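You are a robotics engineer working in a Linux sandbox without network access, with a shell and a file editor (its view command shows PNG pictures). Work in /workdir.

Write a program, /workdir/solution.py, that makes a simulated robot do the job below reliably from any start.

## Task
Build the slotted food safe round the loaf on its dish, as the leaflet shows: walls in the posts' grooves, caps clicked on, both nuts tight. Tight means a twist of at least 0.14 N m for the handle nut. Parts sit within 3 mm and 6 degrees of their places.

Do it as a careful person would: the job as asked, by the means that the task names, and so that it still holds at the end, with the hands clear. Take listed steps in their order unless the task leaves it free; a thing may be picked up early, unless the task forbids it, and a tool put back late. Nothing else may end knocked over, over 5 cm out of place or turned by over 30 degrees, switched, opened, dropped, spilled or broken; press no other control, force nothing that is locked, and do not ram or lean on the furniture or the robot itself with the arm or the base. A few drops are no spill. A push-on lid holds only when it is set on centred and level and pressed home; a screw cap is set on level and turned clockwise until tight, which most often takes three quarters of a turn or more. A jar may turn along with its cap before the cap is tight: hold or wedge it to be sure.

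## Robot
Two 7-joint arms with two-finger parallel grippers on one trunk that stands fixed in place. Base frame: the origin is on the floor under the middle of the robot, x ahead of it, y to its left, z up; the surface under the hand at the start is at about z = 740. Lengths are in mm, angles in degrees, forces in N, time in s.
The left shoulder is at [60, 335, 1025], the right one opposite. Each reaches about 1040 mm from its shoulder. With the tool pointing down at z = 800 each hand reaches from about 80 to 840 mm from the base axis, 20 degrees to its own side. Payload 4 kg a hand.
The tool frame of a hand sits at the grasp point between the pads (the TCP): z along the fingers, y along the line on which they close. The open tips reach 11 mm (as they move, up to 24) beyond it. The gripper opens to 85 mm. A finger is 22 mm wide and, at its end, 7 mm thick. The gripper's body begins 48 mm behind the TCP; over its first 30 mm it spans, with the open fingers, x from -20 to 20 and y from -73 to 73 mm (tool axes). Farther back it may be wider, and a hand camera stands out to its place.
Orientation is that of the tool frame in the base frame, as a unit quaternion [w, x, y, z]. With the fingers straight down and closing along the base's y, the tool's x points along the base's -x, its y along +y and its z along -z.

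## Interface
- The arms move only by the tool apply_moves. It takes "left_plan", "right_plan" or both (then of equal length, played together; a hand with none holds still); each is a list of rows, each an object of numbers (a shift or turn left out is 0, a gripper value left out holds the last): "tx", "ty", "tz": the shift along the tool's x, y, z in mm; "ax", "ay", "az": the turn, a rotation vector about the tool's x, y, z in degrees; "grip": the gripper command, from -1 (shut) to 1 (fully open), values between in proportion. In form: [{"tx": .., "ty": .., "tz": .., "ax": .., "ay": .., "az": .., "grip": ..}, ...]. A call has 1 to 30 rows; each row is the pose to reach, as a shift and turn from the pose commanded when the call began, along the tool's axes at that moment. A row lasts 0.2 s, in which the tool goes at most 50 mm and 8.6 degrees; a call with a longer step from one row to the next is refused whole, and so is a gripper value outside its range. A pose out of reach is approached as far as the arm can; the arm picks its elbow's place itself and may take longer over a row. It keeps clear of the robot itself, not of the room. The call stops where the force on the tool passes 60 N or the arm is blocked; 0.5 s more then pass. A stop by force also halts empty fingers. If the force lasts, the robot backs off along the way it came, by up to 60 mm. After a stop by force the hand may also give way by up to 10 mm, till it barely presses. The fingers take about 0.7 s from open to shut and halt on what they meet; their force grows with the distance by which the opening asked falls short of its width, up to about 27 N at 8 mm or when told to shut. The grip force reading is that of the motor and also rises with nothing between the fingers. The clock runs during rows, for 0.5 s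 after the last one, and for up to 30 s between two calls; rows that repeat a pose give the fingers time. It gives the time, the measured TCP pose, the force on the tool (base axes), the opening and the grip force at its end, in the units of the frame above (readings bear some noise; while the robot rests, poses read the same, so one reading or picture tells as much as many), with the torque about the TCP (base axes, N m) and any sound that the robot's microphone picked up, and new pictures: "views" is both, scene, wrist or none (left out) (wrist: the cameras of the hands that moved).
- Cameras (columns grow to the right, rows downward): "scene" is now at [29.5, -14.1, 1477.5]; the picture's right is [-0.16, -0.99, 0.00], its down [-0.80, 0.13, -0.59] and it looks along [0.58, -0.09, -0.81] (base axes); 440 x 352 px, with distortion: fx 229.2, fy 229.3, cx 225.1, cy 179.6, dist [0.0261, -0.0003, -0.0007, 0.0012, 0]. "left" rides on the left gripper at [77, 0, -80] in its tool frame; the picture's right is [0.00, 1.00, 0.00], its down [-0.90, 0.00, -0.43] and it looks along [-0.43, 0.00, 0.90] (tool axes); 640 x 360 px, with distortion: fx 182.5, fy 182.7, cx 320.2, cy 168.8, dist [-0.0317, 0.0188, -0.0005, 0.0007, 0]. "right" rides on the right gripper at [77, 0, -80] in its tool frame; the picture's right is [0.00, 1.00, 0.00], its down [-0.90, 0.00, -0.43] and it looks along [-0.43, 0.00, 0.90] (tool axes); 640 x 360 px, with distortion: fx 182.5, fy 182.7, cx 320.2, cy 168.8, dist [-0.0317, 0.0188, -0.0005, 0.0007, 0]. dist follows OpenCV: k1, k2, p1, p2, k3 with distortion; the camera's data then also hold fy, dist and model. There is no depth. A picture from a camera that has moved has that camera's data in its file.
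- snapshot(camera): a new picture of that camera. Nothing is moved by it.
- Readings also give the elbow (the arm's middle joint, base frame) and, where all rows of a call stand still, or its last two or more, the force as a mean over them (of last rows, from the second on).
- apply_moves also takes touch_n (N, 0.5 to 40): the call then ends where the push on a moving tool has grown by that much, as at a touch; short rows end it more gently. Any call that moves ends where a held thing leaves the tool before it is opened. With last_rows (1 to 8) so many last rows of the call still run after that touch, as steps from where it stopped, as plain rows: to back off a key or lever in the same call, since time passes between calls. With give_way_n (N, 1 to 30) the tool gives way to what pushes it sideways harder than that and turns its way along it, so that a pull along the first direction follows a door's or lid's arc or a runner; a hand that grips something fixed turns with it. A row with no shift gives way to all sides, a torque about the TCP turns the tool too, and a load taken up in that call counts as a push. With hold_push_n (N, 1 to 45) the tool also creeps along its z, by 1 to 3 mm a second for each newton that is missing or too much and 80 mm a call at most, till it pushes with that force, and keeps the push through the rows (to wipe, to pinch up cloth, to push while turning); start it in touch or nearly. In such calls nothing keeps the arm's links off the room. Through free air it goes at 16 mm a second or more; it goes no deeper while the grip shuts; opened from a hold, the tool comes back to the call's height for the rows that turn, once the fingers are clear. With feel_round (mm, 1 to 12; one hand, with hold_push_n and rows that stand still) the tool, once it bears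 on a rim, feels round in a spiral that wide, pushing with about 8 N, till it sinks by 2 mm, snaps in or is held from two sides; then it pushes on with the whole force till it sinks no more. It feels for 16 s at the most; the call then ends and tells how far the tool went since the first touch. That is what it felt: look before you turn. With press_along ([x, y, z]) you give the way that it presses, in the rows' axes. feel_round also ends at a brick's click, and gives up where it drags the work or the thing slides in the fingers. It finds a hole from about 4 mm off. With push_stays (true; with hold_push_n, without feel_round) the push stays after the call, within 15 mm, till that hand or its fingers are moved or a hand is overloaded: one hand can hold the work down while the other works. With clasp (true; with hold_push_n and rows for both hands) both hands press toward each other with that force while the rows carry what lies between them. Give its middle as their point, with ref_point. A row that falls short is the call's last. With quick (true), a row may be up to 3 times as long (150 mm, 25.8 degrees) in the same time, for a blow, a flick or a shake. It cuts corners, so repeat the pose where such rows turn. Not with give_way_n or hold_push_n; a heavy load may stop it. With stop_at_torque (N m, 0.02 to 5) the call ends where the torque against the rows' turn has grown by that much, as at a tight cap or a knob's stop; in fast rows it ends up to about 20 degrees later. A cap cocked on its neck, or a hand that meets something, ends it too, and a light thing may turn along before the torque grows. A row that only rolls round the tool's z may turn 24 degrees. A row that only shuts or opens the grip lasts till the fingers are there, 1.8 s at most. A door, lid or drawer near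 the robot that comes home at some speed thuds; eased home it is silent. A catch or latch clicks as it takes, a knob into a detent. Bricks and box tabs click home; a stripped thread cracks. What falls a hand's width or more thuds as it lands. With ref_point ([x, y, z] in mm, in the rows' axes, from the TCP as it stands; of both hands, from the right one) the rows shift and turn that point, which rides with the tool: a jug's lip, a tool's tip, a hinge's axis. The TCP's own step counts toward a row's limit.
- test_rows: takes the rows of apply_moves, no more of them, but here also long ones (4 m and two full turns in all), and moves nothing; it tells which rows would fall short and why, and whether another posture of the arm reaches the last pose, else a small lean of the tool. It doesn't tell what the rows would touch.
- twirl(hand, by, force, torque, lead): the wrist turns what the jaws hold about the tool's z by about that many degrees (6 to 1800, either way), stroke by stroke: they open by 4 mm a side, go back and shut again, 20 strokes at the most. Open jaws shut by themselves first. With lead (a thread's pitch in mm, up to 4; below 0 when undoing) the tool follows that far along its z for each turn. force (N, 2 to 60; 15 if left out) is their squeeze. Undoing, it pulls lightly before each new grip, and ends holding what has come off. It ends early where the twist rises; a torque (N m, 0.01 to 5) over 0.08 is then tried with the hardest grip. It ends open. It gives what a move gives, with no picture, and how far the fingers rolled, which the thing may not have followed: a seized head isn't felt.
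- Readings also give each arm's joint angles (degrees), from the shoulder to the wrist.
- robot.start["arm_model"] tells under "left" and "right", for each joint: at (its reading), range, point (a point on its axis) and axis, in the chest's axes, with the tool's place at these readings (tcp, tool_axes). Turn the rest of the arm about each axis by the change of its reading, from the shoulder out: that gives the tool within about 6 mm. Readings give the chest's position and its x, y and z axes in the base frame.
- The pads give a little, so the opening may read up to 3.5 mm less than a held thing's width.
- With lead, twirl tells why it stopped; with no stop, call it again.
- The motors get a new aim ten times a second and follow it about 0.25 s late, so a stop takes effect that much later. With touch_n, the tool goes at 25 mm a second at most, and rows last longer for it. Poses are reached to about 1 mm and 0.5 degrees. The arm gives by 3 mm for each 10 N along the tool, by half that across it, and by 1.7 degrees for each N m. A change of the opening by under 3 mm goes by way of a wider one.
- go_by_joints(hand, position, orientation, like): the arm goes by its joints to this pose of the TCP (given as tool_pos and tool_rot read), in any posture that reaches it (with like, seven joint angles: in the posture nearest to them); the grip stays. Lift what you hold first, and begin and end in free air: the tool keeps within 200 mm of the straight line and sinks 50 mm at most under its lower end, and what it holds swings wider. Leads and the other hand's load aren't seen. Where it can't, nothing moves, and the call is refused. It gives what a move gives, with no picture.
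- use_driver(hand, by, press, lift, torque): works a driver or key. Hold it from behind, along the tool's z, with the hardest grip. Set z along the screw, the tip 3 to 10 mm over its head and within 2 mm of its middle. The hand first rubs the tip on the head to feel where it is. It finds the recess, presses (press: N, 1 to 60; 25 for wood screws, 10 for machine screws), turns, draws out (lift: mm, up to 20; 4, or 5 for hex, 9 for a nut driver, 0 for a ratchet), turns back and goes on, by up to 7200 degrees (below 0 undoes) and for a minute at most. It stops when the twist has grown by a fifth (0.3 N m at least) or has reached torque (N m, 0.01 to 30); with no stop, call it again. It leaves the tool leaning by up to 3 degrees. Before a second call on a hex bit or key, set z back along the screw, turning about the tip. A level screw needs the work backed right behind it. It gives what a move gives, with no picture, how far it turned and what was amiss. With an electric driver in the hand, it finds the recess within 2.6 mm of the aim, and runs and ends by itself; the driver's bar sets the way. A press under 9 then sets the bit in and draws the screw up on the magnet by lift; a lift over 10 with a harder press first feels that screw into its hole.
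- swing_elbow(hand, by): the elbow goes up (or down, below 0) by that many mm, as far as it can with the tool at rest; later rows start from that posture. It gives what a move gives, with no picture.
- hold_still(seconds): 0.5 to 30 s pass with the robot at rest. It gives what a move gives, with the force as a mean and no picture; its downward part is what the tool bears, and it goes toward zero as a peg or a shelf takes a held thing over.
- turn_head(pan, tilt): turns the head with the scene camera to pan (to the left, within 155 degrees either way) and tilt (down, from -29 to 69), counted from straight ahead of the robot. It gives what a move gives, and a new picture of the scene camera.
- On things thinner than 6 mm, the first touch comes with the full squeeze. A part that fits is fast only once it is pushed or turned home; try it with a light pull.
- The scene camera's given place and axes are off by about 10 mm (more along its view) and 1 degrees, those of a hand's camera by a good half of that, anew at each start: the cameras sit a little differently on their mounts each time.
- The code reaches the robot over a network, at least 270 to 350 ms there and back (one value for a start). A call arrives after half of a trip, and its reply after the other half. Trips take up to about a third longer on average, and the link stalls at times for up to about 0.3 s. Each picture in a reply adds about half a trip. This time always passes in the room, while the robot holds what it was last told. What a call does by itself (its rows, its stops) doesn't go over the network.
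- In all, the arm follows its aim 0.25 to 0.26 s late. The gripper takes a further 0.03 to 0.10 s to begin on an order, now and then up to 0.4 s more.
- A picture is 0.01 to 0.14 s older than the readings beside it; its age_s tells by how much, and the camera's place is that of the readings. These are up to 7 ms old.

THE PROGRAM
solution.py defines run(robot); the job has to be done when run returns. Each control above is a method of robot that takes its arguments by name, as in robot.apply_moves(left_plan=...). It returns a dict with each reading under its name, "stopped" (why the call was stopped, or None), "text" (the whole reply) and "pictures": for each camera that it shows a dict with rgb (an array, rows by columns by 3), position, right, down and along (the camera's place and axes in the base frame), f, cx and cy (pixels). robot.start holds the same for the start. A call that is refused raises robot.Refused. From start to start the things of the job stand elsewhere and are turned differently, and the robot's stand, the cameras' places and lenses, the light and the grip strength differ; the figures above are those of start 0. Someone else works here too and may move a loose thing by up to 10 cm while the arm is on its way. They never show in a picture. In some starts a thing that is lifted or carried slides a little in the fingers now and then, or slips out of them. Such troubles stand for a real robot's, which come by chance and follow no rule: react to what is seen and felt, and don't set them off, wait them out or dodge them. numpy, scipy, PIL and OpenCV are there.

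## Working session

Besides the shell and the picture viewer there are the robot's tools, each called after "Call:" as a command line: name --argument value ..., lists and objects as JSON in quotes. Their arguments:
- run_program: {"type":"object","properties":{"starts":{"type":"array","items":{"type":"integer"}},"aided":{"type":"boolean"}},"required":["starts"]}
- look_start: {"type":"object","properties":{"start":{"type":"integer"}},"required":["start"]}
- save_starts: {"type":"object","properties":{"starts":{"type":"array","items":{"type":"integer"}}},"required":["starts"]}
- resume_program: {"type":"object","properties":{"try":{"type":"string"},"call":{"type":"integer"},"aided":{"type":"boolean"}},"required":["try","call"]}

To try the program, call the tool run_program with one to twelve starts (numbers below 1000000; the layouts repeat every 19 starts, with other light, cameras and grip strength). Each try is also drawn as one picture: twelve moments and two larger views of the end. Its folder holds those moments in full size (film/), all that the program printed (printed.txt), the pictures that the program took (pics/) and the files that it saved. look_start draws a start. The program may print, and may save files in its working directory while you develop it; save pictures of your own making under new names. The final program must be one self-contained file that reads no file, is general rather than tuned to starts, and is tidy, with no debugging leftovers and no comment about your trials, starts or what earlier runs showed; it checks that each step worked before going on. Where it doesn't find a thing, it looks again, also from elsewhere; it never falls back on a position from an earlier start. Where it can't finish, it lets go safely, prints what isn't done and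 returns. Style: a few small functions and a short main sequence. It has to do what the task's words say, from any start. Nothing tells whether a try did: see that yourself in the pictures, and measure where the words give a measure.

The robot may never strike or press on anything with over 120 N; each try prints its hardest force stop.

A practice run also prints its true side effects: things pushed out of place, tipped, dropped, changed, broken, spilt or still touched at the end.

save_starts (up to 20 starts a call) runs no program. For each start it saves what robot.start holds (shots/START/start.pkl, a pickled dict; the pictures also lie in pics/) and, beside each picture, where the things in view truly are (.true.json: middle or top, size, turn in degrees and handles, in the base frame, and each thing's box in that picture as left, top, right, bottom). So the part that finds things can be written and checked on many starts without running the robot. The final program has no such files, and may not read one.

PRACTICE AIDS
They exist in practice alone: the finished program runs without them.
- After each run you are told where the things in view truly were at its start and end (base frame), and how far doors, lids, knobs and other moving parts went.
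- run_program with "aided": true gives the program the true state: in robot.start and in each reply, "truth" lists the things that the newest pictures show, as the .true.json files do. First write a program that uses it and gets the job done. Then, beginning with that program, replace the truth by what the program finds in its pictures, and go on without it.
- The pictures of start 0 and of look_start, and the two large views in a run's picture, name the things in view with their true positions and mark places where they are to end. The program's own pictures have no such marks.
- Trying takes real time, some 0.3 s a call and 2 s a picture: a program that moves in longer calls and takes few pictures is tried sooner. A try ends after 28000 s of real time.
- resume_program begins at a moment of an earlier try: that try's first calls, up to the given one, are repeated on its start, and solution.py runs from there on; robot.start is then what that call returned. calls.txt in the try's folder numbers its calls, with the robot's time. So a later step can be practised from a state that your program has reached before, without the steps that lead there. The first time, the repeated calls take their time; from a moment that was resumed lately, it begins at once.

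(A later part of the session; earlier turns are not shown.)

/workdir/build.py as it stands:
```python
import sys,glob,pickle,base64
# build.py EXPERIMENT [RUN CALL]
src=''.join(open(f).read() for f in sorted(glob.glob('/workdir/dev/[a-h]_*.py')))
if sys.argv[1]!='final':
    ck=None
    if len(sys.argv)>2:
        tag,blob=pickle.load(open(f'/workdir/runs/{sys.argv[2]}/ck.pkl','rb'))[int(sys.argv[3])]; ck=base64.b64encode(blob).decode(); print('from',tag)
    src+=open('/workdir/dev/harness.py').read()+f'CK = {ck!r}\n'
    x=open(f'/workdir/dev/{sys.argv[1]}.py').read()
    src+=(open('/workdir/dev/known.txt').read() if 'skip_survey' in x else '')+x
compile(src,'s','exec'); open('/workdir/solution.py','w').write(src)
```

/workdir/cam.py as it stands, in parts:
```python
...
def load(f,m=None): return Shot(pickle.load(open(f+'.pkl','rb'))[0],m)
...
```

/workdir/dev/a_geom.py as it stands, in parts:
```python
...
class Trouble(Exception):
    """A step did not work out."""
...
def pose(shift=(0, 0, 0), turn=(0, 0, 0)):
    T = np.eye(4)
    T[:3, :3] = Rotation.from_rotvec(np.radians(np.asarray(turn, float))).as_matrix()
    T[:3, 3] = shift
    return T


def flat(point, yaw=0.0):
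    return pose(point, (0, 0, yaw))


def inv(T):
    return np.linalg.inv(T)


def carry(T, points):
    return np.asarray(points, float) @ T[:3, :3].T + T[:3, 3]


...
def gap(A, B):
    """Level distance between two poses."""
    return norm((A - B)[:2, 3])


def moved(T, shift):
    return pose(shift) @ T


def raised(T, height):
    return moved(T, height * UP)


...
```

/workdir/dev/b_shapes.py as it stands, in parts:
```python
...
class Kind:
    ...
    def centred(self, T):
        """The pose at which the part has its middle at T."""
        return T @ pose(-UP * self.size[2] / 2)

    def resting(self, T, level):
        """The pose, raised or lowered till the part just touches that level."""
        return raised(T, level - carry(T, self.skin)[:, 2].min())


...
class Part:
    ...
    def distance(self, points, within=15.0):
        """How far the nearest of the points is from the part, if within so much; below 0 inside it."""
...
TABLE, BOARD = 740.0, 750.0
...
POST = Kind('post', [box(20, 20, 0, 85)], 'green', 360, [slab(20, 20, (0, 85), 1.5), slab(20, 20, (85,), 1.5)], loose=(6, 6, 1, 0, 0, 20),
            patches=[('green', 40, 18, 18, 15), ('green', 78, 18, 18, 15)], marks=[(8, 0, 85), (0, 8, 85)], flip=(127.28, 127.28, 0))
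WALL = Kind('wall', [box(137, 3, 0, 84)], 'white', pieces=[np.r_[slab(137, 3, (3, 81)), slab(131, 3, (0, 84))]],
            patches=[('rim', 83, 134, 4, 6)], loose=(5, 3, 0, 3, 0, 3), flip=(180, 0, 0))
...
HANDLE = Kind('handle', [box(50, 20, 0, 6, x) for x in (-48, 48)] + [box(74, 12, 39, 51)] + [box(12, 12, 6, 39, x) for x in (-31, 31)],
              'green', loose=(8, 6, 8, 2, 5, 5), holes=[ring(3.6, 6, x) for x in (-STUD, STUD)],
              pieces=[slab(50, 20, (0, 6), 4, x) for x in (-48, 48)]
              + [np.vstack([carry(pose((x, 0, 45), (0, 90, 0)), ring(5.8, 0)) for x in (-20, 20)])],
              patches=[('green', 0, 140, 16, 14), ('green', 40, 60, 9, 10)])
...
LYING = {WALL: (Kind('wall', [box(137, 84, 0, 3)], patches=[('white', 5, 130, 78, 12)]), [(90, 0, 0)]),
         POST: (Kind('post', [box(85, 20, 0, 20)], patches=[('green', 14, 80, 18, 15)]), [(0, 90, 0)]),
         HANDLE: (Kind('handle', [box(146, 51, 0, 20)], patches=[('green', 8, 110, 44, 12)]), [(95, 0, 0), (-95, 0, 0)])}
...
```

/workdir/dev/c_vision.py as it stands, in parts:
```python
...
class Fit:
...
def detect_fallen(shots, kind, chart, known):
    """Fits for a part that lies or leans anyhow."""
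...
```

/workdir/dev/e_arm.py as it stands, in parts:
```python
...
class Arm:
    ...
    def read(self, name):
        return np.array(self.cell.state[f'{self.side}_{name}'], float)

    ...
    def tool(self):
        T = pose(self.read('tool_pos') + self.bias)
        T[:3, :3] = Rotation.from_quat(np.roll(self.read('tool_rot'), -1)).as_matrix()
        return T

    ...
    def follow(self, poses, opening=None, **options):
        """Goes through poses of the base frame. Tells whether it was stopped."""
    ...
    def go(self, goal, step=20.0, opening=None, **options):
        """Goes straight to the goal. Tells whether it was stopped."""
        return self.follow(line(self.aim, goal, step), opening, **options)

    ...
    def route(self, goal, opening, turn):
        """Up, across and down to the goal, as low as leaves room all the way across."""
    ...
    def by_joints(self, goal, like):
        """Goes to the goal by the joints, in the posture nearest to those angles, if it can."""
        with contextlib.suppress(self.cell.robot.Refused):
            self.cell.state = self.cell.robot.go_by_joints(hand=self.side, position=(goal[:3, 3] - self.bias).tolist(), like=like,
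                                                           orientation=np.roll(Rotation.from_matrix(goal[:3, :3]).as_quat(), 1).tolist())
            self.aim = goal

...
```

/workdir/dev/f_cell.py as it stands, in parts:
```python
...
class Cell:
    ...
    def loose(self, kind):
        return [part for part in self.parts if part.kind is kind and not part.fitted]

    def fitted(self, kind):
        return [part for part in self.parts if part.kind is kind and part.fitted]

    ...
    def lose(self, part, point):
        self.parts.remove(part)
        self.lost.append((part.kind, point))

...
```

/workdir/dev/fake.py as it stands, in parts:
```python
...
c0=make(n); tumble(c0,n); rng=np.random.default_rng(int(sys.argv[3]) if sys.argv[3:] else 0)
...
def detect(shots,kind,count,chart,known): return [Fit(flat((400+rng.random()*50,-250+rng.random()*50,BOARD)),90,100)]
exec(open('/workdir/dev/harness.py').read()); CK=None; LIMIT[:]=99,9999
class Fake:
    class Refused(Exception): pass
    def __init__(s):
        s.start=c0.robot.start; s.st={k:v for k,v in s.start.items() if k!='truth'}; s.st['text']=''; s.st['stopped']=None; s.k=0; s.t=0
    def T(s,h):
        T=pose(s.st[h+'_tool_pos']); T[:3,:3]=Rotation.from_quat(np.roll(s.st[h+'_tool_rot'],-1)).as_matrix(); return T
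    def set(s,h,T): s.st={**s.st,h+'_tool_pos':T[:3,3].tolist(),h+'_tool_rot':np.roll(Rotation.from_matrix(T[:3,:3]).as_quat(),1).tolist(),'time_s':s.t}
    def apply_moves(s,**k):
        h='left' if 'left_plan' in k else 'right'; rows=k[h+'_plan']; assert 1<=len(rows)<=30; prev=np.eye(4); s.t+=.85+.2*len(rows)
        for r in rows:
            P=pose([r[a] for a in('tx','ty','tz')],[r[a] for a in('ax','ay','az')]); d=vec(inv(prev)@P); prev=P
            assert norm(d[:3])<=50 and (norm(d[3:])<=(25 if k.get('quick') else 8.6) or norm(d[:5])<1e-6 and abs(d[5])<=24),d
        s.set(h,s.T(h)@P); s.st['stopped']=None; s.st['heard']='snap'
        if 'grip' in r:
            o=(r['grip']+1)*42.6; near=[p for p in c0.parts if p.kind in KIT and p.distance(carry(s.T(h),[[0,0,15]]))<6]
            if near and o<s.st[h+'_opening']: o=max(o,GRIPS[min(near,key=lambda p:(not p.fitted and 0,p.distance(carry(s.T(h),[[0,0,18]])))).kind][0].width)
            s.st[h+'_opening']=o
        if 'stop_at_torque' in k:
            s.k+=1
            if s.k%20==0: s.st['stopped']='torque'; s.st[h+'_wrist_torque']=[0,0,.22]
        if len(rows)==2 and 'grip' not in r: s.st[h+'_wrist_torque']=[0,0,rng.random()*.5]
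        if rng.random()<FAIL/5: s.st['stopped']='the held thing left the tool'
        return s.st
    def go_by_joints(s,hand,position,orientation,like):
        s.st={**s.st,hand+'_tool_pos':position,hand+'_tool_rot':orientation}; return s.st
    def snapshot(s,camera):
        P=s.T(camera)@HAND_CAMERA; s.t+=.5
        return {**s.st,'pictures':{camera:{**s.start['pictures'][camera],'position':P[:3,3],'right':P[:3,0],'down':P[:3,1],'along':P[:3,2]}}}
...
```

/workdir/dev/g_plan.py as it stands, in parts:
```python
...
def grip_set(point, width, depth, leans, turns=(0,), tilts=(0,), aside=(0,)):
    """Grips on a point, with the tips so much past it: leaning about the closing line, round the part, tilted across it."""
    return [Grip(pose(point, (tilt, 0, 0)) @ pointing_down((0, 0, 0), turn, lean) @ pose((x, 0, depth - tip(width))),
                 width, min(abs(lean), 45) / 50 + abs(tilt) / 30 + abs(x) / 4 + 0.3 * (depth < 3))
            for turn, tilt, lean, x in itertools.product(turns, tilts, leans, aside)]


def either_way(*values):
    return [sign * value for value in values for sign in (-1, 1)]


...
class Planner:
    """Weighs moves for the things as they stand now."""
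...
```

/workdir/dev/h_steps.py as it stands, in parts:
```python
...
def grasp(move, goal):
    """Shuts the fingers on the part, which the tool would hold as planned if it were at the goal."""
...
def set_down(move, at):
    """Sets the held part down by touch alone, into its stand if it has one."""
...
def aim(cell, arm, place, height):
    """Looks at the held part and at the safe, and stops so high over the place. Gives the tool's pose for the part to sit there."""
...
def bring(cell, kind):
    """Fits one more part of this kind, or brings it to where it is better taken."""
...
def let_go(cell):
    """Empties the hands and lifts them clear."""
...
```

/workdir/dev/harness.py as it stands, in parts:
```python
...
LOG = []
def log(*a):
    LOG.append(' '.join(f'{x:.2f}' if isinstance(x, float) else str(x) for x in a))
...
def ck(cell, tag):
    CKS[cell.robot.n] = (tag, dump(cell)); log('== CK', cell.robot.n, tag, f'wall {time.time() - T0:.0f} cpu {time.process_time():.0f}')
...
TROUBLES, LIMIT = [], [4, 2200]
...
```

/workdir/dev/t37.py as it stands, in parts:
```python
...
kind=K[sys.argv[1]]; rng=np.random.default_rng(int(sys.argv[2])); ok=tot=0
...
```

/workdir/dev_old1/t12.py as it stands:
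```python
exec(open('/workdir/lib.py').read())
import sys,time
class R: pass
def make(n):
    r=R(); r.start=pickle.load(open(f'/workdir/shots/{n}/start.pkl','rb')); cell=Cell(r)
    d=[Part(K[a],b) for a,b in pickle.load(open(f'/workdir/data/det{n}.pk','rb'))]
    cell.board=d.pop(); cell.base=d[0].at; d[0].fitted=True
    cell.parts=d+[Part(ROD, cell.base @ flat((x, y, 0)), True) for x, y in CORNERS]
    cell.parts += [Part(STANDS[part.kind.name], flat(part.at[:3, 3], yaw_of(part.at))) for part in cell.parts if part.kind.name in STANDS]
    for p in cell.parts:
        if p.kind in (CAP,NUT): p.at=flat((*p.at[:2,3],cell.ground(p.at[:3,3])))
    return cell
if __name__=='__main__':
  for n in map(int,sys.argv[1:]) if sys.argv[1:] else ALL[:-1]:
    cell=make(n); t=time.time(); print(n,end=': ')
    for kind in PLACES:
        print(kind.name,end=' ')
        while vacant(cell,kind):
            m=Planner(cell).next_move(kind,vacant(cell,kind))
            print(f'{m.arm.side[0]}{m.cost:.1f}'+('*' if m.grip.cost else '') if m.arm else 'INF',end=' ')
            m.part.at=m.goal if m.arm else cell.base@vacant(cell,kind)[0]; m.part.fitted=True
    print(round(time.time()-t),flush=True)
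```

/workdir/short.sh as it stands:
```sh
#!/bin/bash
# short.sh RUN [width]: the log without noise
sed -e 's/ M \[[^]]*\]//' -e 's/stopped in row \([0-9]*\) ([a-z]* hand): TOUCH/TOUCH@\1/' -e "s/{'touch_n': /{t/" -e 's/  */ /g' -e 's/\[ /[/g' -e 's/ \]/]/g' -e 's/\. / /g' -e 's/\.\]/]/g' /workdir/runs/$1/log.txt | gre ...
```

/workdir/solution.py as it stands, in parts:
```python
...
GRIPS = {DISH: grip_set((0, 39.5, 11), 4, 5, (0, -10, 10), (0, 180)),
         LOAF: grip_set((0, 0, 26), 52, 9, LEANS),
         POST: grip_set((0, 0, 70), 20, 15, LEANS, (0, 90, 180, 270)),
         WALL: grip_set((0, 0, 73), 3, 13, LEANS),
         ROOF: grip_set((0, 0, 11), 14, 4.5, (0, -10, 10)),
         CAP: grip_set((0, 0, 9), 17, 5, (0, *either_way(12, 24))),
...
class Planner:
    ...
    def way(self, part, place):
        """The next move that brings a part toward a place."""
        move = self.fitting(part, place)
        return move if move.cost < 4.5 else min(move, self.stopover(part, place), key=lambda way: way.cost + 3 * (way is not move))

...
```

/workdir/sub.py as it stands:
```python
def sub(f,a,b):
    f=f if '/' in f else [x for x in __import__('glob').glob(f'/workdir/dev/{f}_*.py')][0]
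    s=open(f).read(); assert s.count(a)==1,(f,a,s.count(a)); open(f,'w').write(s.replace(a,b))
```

```bash
cd /workdir; cat > /tmp/e2.py <<'E'
from sub import sub
sub('g', '''             POST: grip_set((0, 0, 68), 20, 2, (25, 35, 45, 55, -60), (0, 90, 180, 270))
             + grip_set((0, 0, 45), 20, 2, (35, 45), (0, 90, 180, 270))}''', '''             POST: [grip for z in (68, 45) for grip in grip_set((0, 0, z), 20, 2, (30, 45, 60, 90, -60, -90), (0, 90, 180, 270))]}''')
sub('g', '''        for tilts, yaws in ways if kind.tumbles else ways[:1]:''', '''        for tilts, yaws in ways if kind.tumbles else [ways[0], (either_way(90), either_way(60, 90, 120))] if kind is POST else ways[:1]:''')
E
PYTHONPATH=/workdir python3 /tmp/e2.py; export OMP_NUM_THREADS=1 OPENBLAS_NUM_THREADS=1;  (python3 dev/t37.py post 1 > /tmp/w.txt 2>&1) & python3 dev/t37.py post 3; wait; cat /tmp/w.txt
```

```text
0 3 [ 478. -145.] near 12 cost 4.8 left stop lean 30 60 [421.  10. 750.   0.   0. -60.] 0.9s
1 3 [ 341. -113.] near 8 cost inf 1.2s
2 3 [ 419. -153.] near 17 cost 4.4 right stop lean 30 60 [392. 109. 750.   0.   0.  60.] 1.1s
3 3 [ 406. -112.] near 6 cost 6.8 left stop lean 30 60 [482.  71. 750.   0.   0. 150.] 1.0s
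4 3 [ 389. -171.] near 1 cost 4.9 left stop lean 0 0 [ 292. -200.  760.  -47.   81.   47.] 1.1s
5 3 [ 383. -148.] near 4 cost 5.7 right stop lean 30 60 [422.  51. 750.   0.   0. 150.] 0.9s
6 3 [429. -56.] near 7 cost 4.8 right stop lean 30 60 [431.  10. 750.   0.   0. -60.] 1.2s
7 3 [ 252. -140.] near 3 cost 4.4 left stop lean 30 60 [552. 190. 750.   0.   0. -30.] 0.8s
8 3 [444. -29.] near 4 cost 4.4 right stop lean 30 60 [ 431.    1.  750.   -0.   -0. -150.] 1.0s
9 3 [315.  43.] near 5 cost inf 1.2s
10 3 [400. -39.] near 5 cost 4.5 right stop lean 30 60 [ 462.  111.  750.   -0.   -0. -120.] 0.8s
11 3 [ 281. -159.] near 12 cost 4.4 left stop lean 30 60 [321. 109. 750.   0.   0. -30.] 0.8s
12 3 [ 422. -181.] near 4 cost 4.9 left stop lean 30 60 [ 551.   19.  750.   -0.   -0. -120.] 0.8s
14 3 [373. -35.] near 20 cost 4.8 right stop lean 30 60 [ 341. -250.  750.   -0.   -0. -150.] 0.8s
15 3 [ 350. -155.] near 1 cost 5.1 right stop lean 30 60 [501.  90. 750.   0.   0. -30.] 0.9s
16 3 [ 389. -198.] near 13 cost 4.4 left stop lean 30 60 [582.  90. 750.   0.   0. 150.] 1.0s
17 3 [361. 124.] near 0 cost 7.0 right stop lean 0 0 [461. 140. 760. -47.  81.  47.] 1.1s
18 3 [ 279. -144.] near 1 cost 5.3 right stop lean 30 60 [412.  59. 750.   0.   0.  60.] 1.0s
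32 3 [ 305. -109.] near 4 cost 4.5 left stop lean 30 60 [361. 110. 750.   0.   0.  60.] 0.7s
17 19
0 3 [469. -73.] near 2 cost 6.7 right stop lean 30 60 [ 421.   10.  750.   -0.   -0. -120.] 0.9s
1 3 [ 380. -145.] near 0 cost 5.7 left stop lean 30 60 [543.  91. 750.   0.   0. 150.] 1.0s
2 3 [ 435. -164.] near 4 cost 4.6 left stop lean 60 30 [492.  89. 750.   0.   0. 150.] 1.1s
3 3 [369. -75.] near 11 cost 5.8 right stop lean 30 60 [ 482.   71.  750.   -0.   -0. -120.] 1.1s
4 3 [354. -88.] near 7 cost 4.4 right stop lean 30 60 [332. 160. 750.   0.   0. -30.] 0.9s
5 3 [ 340. -198.] near 0 cost 4.4 left stop lean 30 60 [362.  11. 750.   0.   0.  60.] 0.9s
6 3 [ 406. -139.] near 2 cost 5.9 left stop lean 45 45 [ 371. -250.  750.    0.    0.    0.] 1.1s
7 3 [ 335. -170.] near 10 cost 4.5 left stop lean 30 60 [552. 190. 750.   0.   0. -30.] 0.8s
8 3 [391. -93.] near 2 cost 5.7 right stop lean 30 60 [ 431.    1.  750.   -0.   -0. -150.] 1.1s
9 3 [293. -76.] near 1 cost 4.7 left stop lean 30 60 [ 512.  170.  750.   -0.   -0. -120.] 0.9s
10 3 [415.  72.] near 42 cost 4.5 left stop lean 30 60 [ 542.   91.  750.   -0.   -0. -120.] 0.8s
11 3 [ 327. -109.] near 10 cost 8.5 left stop lean 30 60 [321. 109. 750.   0.   0. -30.] 0.8s
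12 3 [ 345. -207.] near 6 cost 4.5 left stop lean 30 60 [ 551.   19.  750.   -0.   -0. -120.] 0.8s
14 3 [328. -27.] near 0 cost 4.9 right stop lean 30 60 [ 461.   90.  750.   -0.   -0. -120.] 0.8s
15 3 [ 365. -147.] near 14 cost 4.8 right stop lean 30 60 [501.  90. 750.   0.   0. -30.] 0.9s
16 3 [297. -98.] near 7 cost 4.4 left stop lean 30 60 [582.  90. 750.   0.   0. 150.] 1.1s
17 3 [380.  58.] near 5 cost inf 1.1s
18 3 [267. -99.] near 0 cost 5.2 left stop lean 30 60 [ 492.   39.  750.   -0.   -0. -120.] 1.0s
32 3 [ 377. -183.] near 16 cost 4.4 left stop lean 30 60 [361. 110. 750.   0.   0. -30.] 0.8s
18 19
```

```bash
cd /workdir; cat > dev/x10.py <<'E'
ANCHOR = True; LIMIT[:] = 12, 900
DROPS = []
def drop(cell, arm, goal, f):
    poses = arm.route(goal, None, 8); k = max(int(f * len(poses)), 2); arm.follow(poses[:k])
    part, arm.held = arm.held, None
    arm.follow(poses[k:k + 3], arm.opening + 15); cell.lose(part, arm.tool[:3, 3]); log('DROPPED', part.kind.name)
    raise Trouble(f'dropped {len(LOG)}')
_put = put
def put(cell, move):
    arm, kind = move.arm, move.part.kind
    f = DROPS.pop(0) if DROPS else None
    if f and kind is POST:
        arm.go(raised(arm.aim, 80), 30); drop(cell, arm, moved(arm.aim, (*(np.array((380, -150)) - arm.aim[:2, 3]), 0)), 0.8)
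    if f: drop(cell, arm, raised(move.goal @ inv(arm.in_hand), 115), f)
    if kind is HANDLE:
        set_down(move, move.start); raise StopIteration
    _put(cell, move)
def attempts(cell, kind, n):
    have = len(cell.fitted(kind))
    for _ in range(n):
        try: bring(cell, kind)
        except Trouble as e:
            log('TROUBLE', e); let_go(cell)
            if 'nowhere' in str(e): return
        except StopIteration: return
        if len(cell.fitted(kind)) > have: return
def experiment(cell):
    for arm in cell.arms: arm.by_joints(arm.tool, arm.read('joint angles').tolist())
    post = cell.fitted(POST)[1]; post.fitted = False
    DROPS[:] = [1]; attempts(cell, POST, 5)
    walls = sorted(cell.loose(WALL), key=lambda p: gap(p.at, cell.base))
    _next = Planner.next_move
    def next_move(self, kind, places):
        odd = [p for p in cell.loose(kind) if p.fallen]
        return self.way(odd[0], places[0]) if odd else _next(self, kind, places)
    Planner.next_move = next_move
    DROPS[:] = [0.7]; attempts(cell, HANDLE, 3)
    DROPS[:] = [0.62]; attempts(cell, WALL, 4)
E
python3 - <<'E'
import sys; sys.path.insert(0,'/workdir')
from sub import sub
sub('/workdir/dev/fake.py',"exec(open('/workdir/dev/harness.py')","def detect_fallen(shots,kind,chart,known): return [Fit(kind.resting(kind.centred(flat((400+rng.random()*50,-50+rng.random()*50,BOARD))@pose(turn=LYING[kind][1][0])),BOARD),95,100)] if kind in LYING and rng.random()<.6 else []\nexec(open('/workdir/dev/harness.py')")
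sub('/workdir/dev/fake.py',"o=max(o,GRIPS[min(near,key=lambda p:(not p.fitted and 0,p.distance(carry(s.T(h),[[0,0,18]])))).kind][0].width)","o=max(o,GRIPS[min(near,key=lambda p:(not p.fitted and 0,p.distance(carry(s.T(h),[[0,0,18]])))).kind][0].width)\n            if o<1 and WANT: o=WANT.pop()")
sub('/workdir/dev/fake.py',"class Fake:","WANT=[]; _grasp=grasp\ndef grasp(move,goal):\n    WANT[:]=[move.grip.width]; ps=c0.parts; c0.parts=[]\n    try: _grasp(move,goal)\n    finally: c0.parts=ps; WANT.clear()\nclass Fake:")
E
export OMP_NUM_THREADS=1 OPENBLAS_NUM_THREADS=1; timeout 500 python3 dev/fake.py 6 0.15 1 2>&1 | tail -30; grep -c HAND_OVER /tmp/fake.log; python3 -c "
import pickle
print([(k,v[0]) for k,v in pickle.load(open('/workdir/runs/016_start120/ck.pkl','rb')).items()])"
```

```text
Trouble: the fingers missed the loaf
Trouble: the fingers missed the loaf
Trouble: the fingers missed the loaf
Trouble: the fingers missed the loaf
Not done: loaf, post, wall, roof, cap, handle, nut (the fingers missed the loaf)
t 148.14999999999992 calls 72 pics 22 cpu 4.897451779
0
[(44, 'dish'), (64, 'loaf'), (80, 'centre'), (94, 'post'), (106, 'post'), (119, 'post'), (132, 'post'), (197, 'wall'), (226, 'wall'), (372, 'end')]
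```

```bash
cd /workdir; sed -i 's/if o<1 and WANT: o=WANT.pop()/if WANT: o=WANT.pop()/' dev/fake.py; export OMP_NUM_THREADS=1 OPENBLAS_NUM_THREADS=1; (timeout 500 python3 dev/fake.py 2 0.05 2 2>&1 | tail -30 >/tmp/w.txt) & timeout 500 python3 dev/fake.py 6 0.08 1 2>&1 | tail -30; wait; cat /tmp/w.txt; grep -c HAND_OVER /tmp/fake.log
```

```text
Trouble: the post slipped out of the fingers
Trouble: the cap slipped out of the fingers
t 1016.100000000002 calls 481 pics 107 cpu 46.144438467
Trouble: the wall slipped out of the fingers
Trouble: no hand gets at the wall
Trouble: no hand gets at the wall
Trouble: no hand gets at the wall
Trouble: no hand gets at the wall
Not done: wall, roof, cap, handle, nut (no hand gets at the wall)
t 403.8000000000005 calls 189 pics 57 cpu 19.139282905
0
```

```bash
cd /workdir; python3 build.py x10 016_start120 132
```

```text
from post
```

Call:
resume_program --try "016_start120" --call 132 --aided true

```text
start 120: the program ran to its end; ended at 762 s after 166 calls; force stops 0; side effects: fs post3 on the floor; picture: runs/025_start120/film.png
truly, at the start (base frame, mm): cake dish middle [397.0, -270.0, 758.0], turned -86.0 degrees; carrot cake loaf middle [480.0, -486.0, 770.0], turned 47.0 degrees; corner post middle [387.0, 30.0, 792.0], turned -90.0 degrees; corner post middle [387.0, -28.0, 792.0], turned -180.0 degrees; corner post middle [387.0, -86.0, 792.0], turned 90.0 degrees; corner post middle [387.0, -144.0, 792.0], turned 0.0 degrees; slotted wall middle [369.0, 270.0, 792.0], turned -90.0 degrees; slotted wall middle [414.0, 270.0, 792.0], turned -90.0 degrees; slotted wall middle [459.0, 270.0, 792.0], turned -90.0 degrees; slotted wall middle [504.0, 270.0, 792.0], turned -90.0 degrees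; slotted roof middle [587.0, -305.0, 761.0], turned -87.0 degrees; bow handle middle [542.0, 69.0, 776.0], turned -9.0 degrees; rod cap middle [721.0, 374.0, 748.0], turned 81.0 degrees; rod cap middle [721.0, 198.0, 748.0], turned 130.0 degrees; rod cap middle [477.0, 402.0, 748.0], turned 154.0 degrees; rod cap middle [358.0, 73.0, 758.0], turned -35.0 degrees
truly, at the end (base frame, mm): cake dish middle [573.0, -72.0, 770.0], turned -90.0 degrees; carrot cake loaf middle [574.0, -72.0, 786.0], turned -90.0 degrees; corner post middle [498.0, 3.0, 804.0], turned -90.0 degrees; corner post middle [648.0, -146.0, 804.0], turned 91.0 degrees; corner post middle [648.0, 3.0, 804.0], turned -179.0 degrees; slotted wall middle [369.0, 270.0, 792.0], turned -90.0 degrees; slotted wall middle [414.0, 270.0, 792.0], turned -90.0 degrees; slotted wall middle [454.0, 270.0, 792.0], turned -90.0 degrees; slotted wall middle [546.0, 141.0, 751.0], turned 77.0 degrees; slotted roof middle [587.0, -305.0, 761.0], turned -87.0 degrees; bow handle middle [566.0, -51.0, 832.0], turned -78.0 degrees; rod cap middle [721.0, 374.0, 748.0], turned 81.0 degrees; rod cap middle [477.0, 402.0, 748.0], turned 154.0 degrees; rod cap middle [358.0, 73.0, 758.0], turned -35.0 degrees; handle nut middle [545.0, 252.0, 756.0], turned 117.0 degrees; handle nut middle [610.0, 385.0, 750.0], turned -4.0 degrees
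```

```bash
cd /workdir; ./short.sh 025_start120 175 | grep -v "^ fit base" | head -150
```

```text
#133 t324 go_by r [646.6 3.2 884.8] F [-0.2 0.1 0.7] op 33.10 0.10 
#134 t325 go_by l [327.8 600.9 1028] F [0 -0.2 -0.4] op 16.80 0.00 
SIGHT post right 0.36 [497.3 -145.6 762]
#135 t328 apply r 10 [494.1 -145.8 900.8] F [0 0.1 0.9] op 33.10 0.10 e [-2.7 -0.3 -0.2] 0.2
 fit post share 0.88 103 shift [-0.4 -0.5 0] turn [0 0 1.7] at [497 -146.1 762] yaw 1.24
 VS post [-0 -0.1 0.5 1.2 0 0] base None
TAKE post right 0.43 grip 0.00 [497 -146.1 762] tilt 0.00 lean 0.00 -> [-75 75 12 -0 -0 -90] lean 0.00
#137 t331 apply r 5 [497 -145 887.8] F [-0.3 0.8 0.6] op 33.10 0.10 e [0.5 1.1 1.8] 0.4
#138 t332 go_by r [496.1 -145.3 886.1] F [0.1 -0.3 0.3] op 33.10 0.00 
#139 t335 apply r 10 {t6} [496.5 -146.8 839.9] F [-0.4 -0.2 -0.4] op 33.10 0.10 e [0 -0.7 -1.1] 0.3
#140 t336 apply r 1 [496.7 -146.6 840.1] F [0 1.1 0.4] op 19.90 22.70 e [0.2 -0.5 -0.9] 0.3
#141 t338 apply r 3 [497.7 -146.8 881.6] F [-0.6 0.2 -0.5] op 19.90 22.50 e [1.2 -0.7 0.6] 0.3
#142 t340 apply r 3 [498.4 -146.8 961.1] F [-0.8 -0.7 0.5] op 19.90 23.50 e [1.9 -0.7 0.1] 0.3
#143 t342 apply r 5 [377.9 -151.1 982.1] F [-0.7 0.1 0.7] op 19.90 22.40 e [-1.6 -1.2 1.1] 0.2
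#144 t343 apply r 2 [378.7 -149.7 962.9] F [-0.4 -0.7 0.1] op 35.50 0.10 heard=thud e [-0.8 0.2 1.9] 0.3
DROPPED post
!! TROUBLE in bring dropped 17
TROUBLE dropped 17
LET_GO
#145 t345 apply r 5 [379.6 -149.5 1009.3] F [-0.3 0.1 0.5] op 41.30 0.20 heard=thud e [0.1 0.4 -1.7] 0.1
#146 t348 apply r 7 [379.5 -148.2 963.4] F [0.7 -0.3 -0.3] op 85.20 0.00 e [0.8 1.5 0.5] 0.2
#148 t351 apply r 10 [378.3 -149.3 962.4] F [0.6 0.3 -0.8] op 85.20 0.10 e [-0.4 0.4 -0.6] 0.2
#150 t356 apply r 16 [377.8 -149.7 962.9] F [0.7 -0.6 0.1] op 85.20 0.10 e [-0.9 -0.1 -0.1] 0.2
DISCOVER post 3 cpu 4 nothing
#152 t364 apply r 13 [437.9 -439.2 1051.4] F [0.3 -0.6 0.2] op 85.20 0.00 e [-1.1 0.4 1.4] 0.2 JOINTS [-66 33 -82 90 33 86 133] model [0 76 345] short False
#154 t368 apply r 10 [446 -203.3 1049.4] F [0.6 0 0] op 85.20 0.20 e [-0.7 -2.3 -0.5] 0.2 JOINTS [-29 32 -76 88 31 85 116] model [0 76 326] short False
#156 t372 apply r 11 [564.2 -111.9 940.7] F [-0.3 0.1 -0.4] op 85.20 0.10 e [-2.6 -1 0.9] 0.2
#158 t376 apply r 10 [548 -156.4 929.9] F [-1 0.2 0.2] op 85.20 0.00 e [-1 0.5 0.1] 0.2
#160 t380 apply r 12 [595.6 -201.5 1051.2] F [-0.2 0.9 -0.2] op 85.20 0.20 e [0.2 -0.4 1.4] 0.2
#162 t384 apply r 11 [594.8 -452.1 1049.9] F [0.5 -0.7 -0.6] op 85.20 0.00 e [-0.6 -1 0.1] 0.1
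#164 t388 apply r 12 [330.7 -599.2 1028.8] F [0.3 0.2 0] op 85.20 0.10 e [1.2 0.8 -1] 0.2
#165 t391 apply l 12 [437.4 297.9 1049] F [0.2 -0.1 0.4] op 85.20 0.20 e [-2.1 0.2 -0.8] 0.3
#167 t394 apply l 10 [446.7 58.8 1047.2] F [-0.3 -0.7 0.9] op 85.20 0.00 e [-0.5 -0.3 -2.7] 0.3
#169 t398 apply l 11 [567.8 -32.5 938.4] F [-0.7 -1.1 0.5] op 85.20 0.10 e [0.6 -1.6 -1.5] 0.1
#171 t402 apply l 10 [549.1 14.3 928.3] F [-0.4 0.2 0.2] op 85.20 0.00 e [-0.4 -0.7 -1.6] 0.2
#173 t406 apply l 12 [594.4 59.1 1050.7] F [0.1 -0.2 0.3] op 85.20 0.00 e [-1.5 -0.1 0.8] 0.2
#175 t410 apply l 11 [597.8 309.3 1052.5] F [0.4 0.5 0.3] op 85.20 0.00 e [1.9 0.1 2.5] 0.2
DISCOVER post 12 cpu 9 [526.4 3.1 759.8] tilt 88.10 yaw -88.30
 VS post None base None
SIGHT post None inf [483.9 3.5 758.4]
#177 t425 apply l 15 [529.6 1.6 910.5] F [-0.1 0.1 -0.2] op 40.00 0.10 e [3.3 -1.8 0.2] 0.2
#179 t429 apply l 10 [526.6 3.9 895.5] F [0.1 -0.2 -0.6] op 40.00 0.00 e [0.3 0.5 0.3] 0.1
 fit post share 0.44 114 shift [2.8 -0.6 1.1] turn [-1.4 -0.1 -0] at [486.7 2.9 759.5] yaw -88.27
 fit post share 0.25 169 shift [4.6 -0.2 6] turn [-21.9 -4.9 -4.1] at [488.5 3.3 764.4] yaw -88.86
#181 t434 apply l 16 [524 2.6 879] F [-0.4 0.3 0.2] op 40.00 0.00 e [-2.3 -0.8 -1.2] 0.3
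 fit post share 0.46 133 shift [4.4 -0.1 0.1] turn [-2.7 0.2 0.1] at [488.2 3.4 758.5] yaw -88.49
 fit post share 0.38 113 shift [-1 -0.9 0.2] turn [-15.7 -3.3 -0.8] at [482.9 2.6 758.5] yaw -86.61
 VS post None base None
!! TROUBLE in bring no hand gets at the post
TROUBLE no hand gets at the post
LET_GO
#183 t438 apply l 5 [525.6 2.3 930.3] F [1.2 0.1 -0.7] op 46.00 0.00 e [-0.7 -1.1 0.1] 0.2
SIGHT post None inf [488.2 3.4 758.5]
#184 t443 apply l 10 [530.4 2.5 911.6] F [-0.9 -0.1 -0.5] op 40.30 0.00 e [-0.3 -1 1.6] 0.1
#186 t446 apply l 10 [531 4.2 895.6] F [0.8 -0.3 0] op 40.30 0.00 e [0.3 0.7 0.5] 0.1
 fit post share 0.42 157 shift [-3.1 1.8 2] turn [-10.2 -0.2 -1.1] at [485.2 5.2 760.5] yaw -89.59
 fit post share 0.36 190 shift [1.1 1.3 3.7] turn [-26.5 -2.7 -2.6] at [489.3 4.7 762.2] yaw -89.54
#188 t452 apply l 16 [530.4 4.7 879.5] F [-0.3 -0.5 0.2] op 40.30 0.10 e [-0.4 1.2 -0.6] 0.1
 fit post share 0.41 116 shift [-5.4 1 -3.2] turn [-2.4 -3 -1.5] at [482.9 4.5 755.2] yaw -86.94
 fit post share 0.34 184 shift [-4.7 3.4 -3] turn [-18.9 -5.4 -4.2] at [483.5 6.8 755.5] yaw -88.78
!! TROUBLE in sight the post is not where it was seen
TROUBLE the post is not where it was seen
LET_GO
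#190 t455 apply l 5 [531.2 4.4 930.7] F [0.2 0.5 0.1] op 45.90 0.10 e [0.4 0.9 0.6] 0.0
#191 t457 apply l 6 [486.8 3.8 918.9] F [-0.4 0.3 0.5] op 85.10 0.00 e [-1.5 0 -1] 0.0
#193 t461 apply l 10 [487.3 4 920.3] F [0.2 0 0] op 85.10 0.10 e [-1 0.2 0.4] 0.4
#195 t466 apply l 16 [488.2 4.1 921] F [0.5 -0.6 -0.9] op 85.10 0.10 e [0 0.3 1.1] 0.3
DISCOVER post 3 cpu 5 [496 -115 752] tilt 90.13 yaw -0.63
 VS post None base None
SIGHT post None inf [495.9 -157.5 752.1]
#197 t479 apply l 23 [329.4 599.1 1030.3] F [0 -0.3 -0.3] op 85.10 0.20 e [-0.5 -1.3 0.3] 0.3 JOINTS [-97 33 -83 95 33 82 90] model [0 72 56] short False
#198 t484 apply r 22 [492.7 -115 822.9] F [0.2 0 0.5] op 39.50 0.00 e [-2.7 -0 -0.9] 0.3
#200 t488 apply r 11 [495.7 -115.1 899.2] F [-0.2 0.6 -0.2] op 39.50 0.10 e [0.3 -0.2 0.3] 0.3
 fit post share 0.35 86 shift [-0.2 -3.2 -0.7] turn [3.7 1.2 0.8] at [495.7 -160.7 751.4] yaw 18.19
 fit post share 0.37 145 shift [-2.6 -3.4 -1.3] turn [4.3 12.6 0.6] at [493.3 -160.9 750.8] yaw 94.02
#202 t494 apply r 16 [493.5 -115.1 900.5] F [-0.7 0.1 0.1] op 39.50 0.00 e [-1.9 -0.1 1.7] 0.0
 fit post share 0.15 120 shift [0.4 -4.1 -0.9] turn [-0.2 0.5 1.1] at [496.3 -161.6 751.2] yaw -0.38
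 fit post share 0.24 159 shift [-2 -2.8 -7] turn [13.9 10.6 1.9] at [494 -160.3 745.1] yaw 83.05
!! TROUBLE in sight the post is not where it was seen
TROUBLE the post is not where it was seen
LET_GO
#204 t497 apply r 5 [496.4 -115.4 949] F [1.2 -0.1 0] op 45.50 0.10 e [1 -0.4 0.2] 0.3
#205 t499 apply r 6 [495.8 -158.4 920.5] F [0.5 -0.3 0] op 85.00 0.10 e [0.4 -0.9 0.7] 0.1
#207 t503 apply r 10 [495.7 -157.2 920.5] F [-0.4 -1.8 -0.3] op 85.00 0.00 e [0.3 0.3 0.6] 0.2
#209 t508 apply r 16 [494.9 -156.8 920.5] F [-0.1 -0.5 -0.2] op 85.00 0.10 e [-0.5 0.6 0.6] 0.1
DISCOVER post 3 cpu 5 [625.3 -60.6 788.3] tilt 89.57 yaw 175.65
 VS post None base [-0.1 0.8 0 -0.5 0 0]
SIGHT post None inf [625.7 -103.1 787.9]
#211 t520 apply r 15 [624.5 -59.8 860.8] F [-0.6 0.2 -0.7] op 39.40 0.10 e [-0.3 0.8 1.5] 0.0
#213 t523 apply r 10 [626.2 -60.9 859.1] F [0.4 -0.4 -1] op 39.40 0.10 e [1.4 -0.3 -0.1] 0.3
 fit post share 0.27 270 shift [1.7 -2 2.5] turn [0.5 3.3 -0.6] at [627.5 -105.1 790.4] yaw 173.51
 fit post share 0.34 111 shift [4.3 -31 -7.5] turn [-14.8 17.2 -17.1] at [630 -134.2 780.5] yaw -157.29
#215 t529 apply r 16 [624 -59.7 858.8] F [0 0.5 0.2] op 39.40 0.00 e [-0.9 1.1 -0.4] 0.3
 fit post share 0.33 423 shift [2.3 -1.3 3.3] turn [-0.4 -1.2 -0.6] at [628 -104.4 791.2] yaw 179.71
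 fit post share 0.33 426 shift [2.3 0.8 3] turn [-0.5 -0.2 -0.6] at [628.1 -102.4 790.9] yaw -179.40
!! TROUBLE in sight the post is not where it was seen
TROUBLE the post is not where it was seen
LET_GO
#217 t532 apply r 5 [624.8 -60 909.5] F [-0.9 0.2 0] op 45.90 0.00 e [-0.1 0.8 0.3] 0.3
SIGHT handle right 0.07 [542.7 69 750.2]
#218 t535 apply r 10 [540.5 69.9 852.4] F [-0.2 -0.7 -0.5] op 24.50 0.10 e [-1.6 1.7 -0.9] 0.2
#220 t539 apply r 10 [541.4 68.1 854.2] F [-0.3 0.1 0.9] op 24.50 0.10 e [-0.6 -0.2 1] 0.3
 fit handle share 0.74 411 shift [-0.2 0.2 -0.4] turn [-1 -0.1 -0.2] at [542.5 69.2 749.7] yaw 170.64
 VS handle [0.4 0.3 -0.5 -0.4 0 0] base None
TAKE handle right 0.06 grip 0.00 [542.4 69.3 750] tilt 0.00 lean 0.00 -> [0 0 101 0 0 -0] lean 0.00
#222 t543 apply r 12 {t6} [541.2 69.4 807.7] F [0.5 0.6 0.6] op 24.50 0.10 e [-0.7 0.1 -0.5] 0.2
#223 t544 apply r 1 [541.2 69.5 808.1] F [0.5 -0.9 0.6] op 12.10 22.60 e [-0.7 0.2 -0.1] 0.3
#224 t546 apply r 3 [542.8 70.6 849.3] F [0.6 0.2 -0.6] op 11.70 22.70 e [0.9 1.3 1.1] 0.3
#225 t550 apply r 13 [567.4 -44 1026.4] F [0.1 -1.2 -0.5] op 11.70 23.20 e [1.1 -1.7 2.3] 0.2
#226 t551 apply r 3 [573.1 -72.1 1024.2] F [-0.6 0 0.1] op 26.40 0.00 heard=thud e [0.7 -1.6 0.1] 0.0
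DROPPED handle
!! TROUBLE in bring dropped 147
TROUBLE dropped 147
LET_GO
#227 t553 apply r 5 [573.5 -70.6 1073.9] F [0.1 0.1 -0.6] op 32.50 0.10 e [1.1 -0.1 -0.2] 0.0
#228 t556 apply r 7 [572.3 -71.8 1023.9] F [-0.3 0 0.6] op 84.70 0.00 e [-0.8 0.3 -0.3] 0.1
#230 t559 apply r 10 [572.5 -71.7 1024] F [0.1 0.9 -0.4] op 84.70 0.00 e [-0.5 0.4 -0.2] 0.2
#232 t563 apply r 10 [573.9 -71.2 1024.4] F [0 -0.4 0] op 84.70 0.20 e [0.9 0.9 0.2] 0.1
DISCOVER handle 3 cpu 9 [567 -51.5 831.9] tilt 0.00 yaw 101.55
 VS handle [-0 0.5 -0.1 0.5 0 0] base [-0.1 0.8 0 -0.5 0 0]
SIGHT handle right 0.03 [567 -51.5 806.4]
#234 t576 apply r 10 [566.3 -50.2 910.1] F [-0.2 0.5 0.2] op 25.20 0.20 e [-0.2 1.2 0.5] 0.1
#236 t580 apply r 10 [567.5 -51.1 909.5] F [0.2 -0.2 0.3] op 25.20 0.00 e [0.9 0.4 -0.1] 0.2
 fit handle share 0.69 409 shift [-0 -0.2 -1.1] turn [-0.1 0.2 -0.2] at [567 -51.7 805.3] yaw 101.31
 fit handle share 0.69 409 shift [-0 -0.2 -1.1] turn [-0.1 0.2 -0.2] at [567 -51.7 805.3] yaw 101.32
 VS handle [0 0.4 -1.2 0.3 0 0] base [-0.1 0.8 0 -0.5 0 0]
TAKE handle right 0.01 grip 0.00 [567 -51.6 805.3] tilt 0.00 lean 0.00 -> [0 0 101 0 0 180] lean 0.00
#238 t584 apply r 11 {t6} [567.6 -53.4 863.5] F [-0.8 0.2 0.2] op 25.20 0.00 e [1 -1.9 0.1] 0.2
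#239 t585 apply r 1 [567.8 -53.2 863.1] F [0.1 -0.7 0.8] op 11.60 23.10 e [1.2 -1.7 -0.3] 0.2
#240 t587 apply r 3 [566.2 -50.7 903.7] F [-0.2 0.8 -0.6] op 11.60 22.90 e [-0.4 0.8 0.3] 0.2
SET_DOWN [567 -51.6 805.3]
#241 t589 apply r 5 [567.2 -54 893.6] F [-0.3 0.1 0.2] op 11.60 22.70 e [0.2 -0.6 0.5] 0.2
#242 t590 apply r 2 {t3} [567.2 -52.3 883.2] F [-0.7 -0.4 -1] op 11.60 22.90 e [0.2 1.1 0.1] 0.3
#243 t593 apply r 13 {t6} [566.9 -53.1 863.2] F [0 0.3 0] op 11.60 22.30 TOUCH@12 e [-0.1 0.3 0] 0.4
#244 t595 apply r 4 [566.4 -53.5 908.1] F [-0.1 -1 -0.4] op 25.70 0.10 e [-0.6 -0.1 -0.1] 0.2
SIGHT wall left 0.31 [502.3 269.7 750.1]
#245 t601 apply r 21 [327.9 -594.4 1032.2] F [0.2 -0.8 0] op 25.70 0.00 e [-1.7 5.5 2.4] 0.3
#246 t606 apply l 17 [504.9 268.1 878.9] F [-0.5 -0.1 -0.1] op 15.50 0.10 e [-1.2 -2 -0.3] 0.2
 fit wall share 1.00 105 shift [0.3 0.2 -0] turn [0 0.1 0.1] at [502.7 269.8 750.1] yaw 89.99
 VS wall [0.6 -0.2 0 -0 2.7 3] base None
TAKE wall left 0.00 grip 0.00 [502.7 269.8 750.1] tilt 2.66 lean 2.66 -> [0 75 12 0 0 -0] lean 0.00
#248 t608 apply l 5 [508.6 268.9 879.2] F [-0.1 0.4 -0.3] op 15.50 0.00 e [0.1 -1.4 0] 0.3
#249 t611 apply l 11 {t6} [505.9 268.6 833.3] F [-0.1 -0.4 -0.1] op 15.50 0.00 e [-0.6 -1.7 -0.9] 0.3
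#250 t613 apply l 1 [506 268.6 833.7] F [-1.2 -1 -0.1] op 3.00 17.70 e [-0.5 -1.7 -0.5] 0.3
#251 t614 apply l 3 [508.1 269.4 874.9] F [-0.3 0.2 0.1] op 3.00 17.80 e [1.6 -0.9 0.7] 0.3
#252 t617 apply l 9 [502 26.7 981.3] F [0.4 0 -0.4] op 3.00 17.40 e [1.7 -2.1 0.6] 0.3
#253 t619 apply l 3 [500.5 -74.5 982.9] F [-0.5 -0.4 0.3] op 18.10 0.00 e [2.7 -2.6 2.2] 0.4
DROPPED wall
!! TROUBLE in bring dropped 190
TROUBLE dropped 190
```

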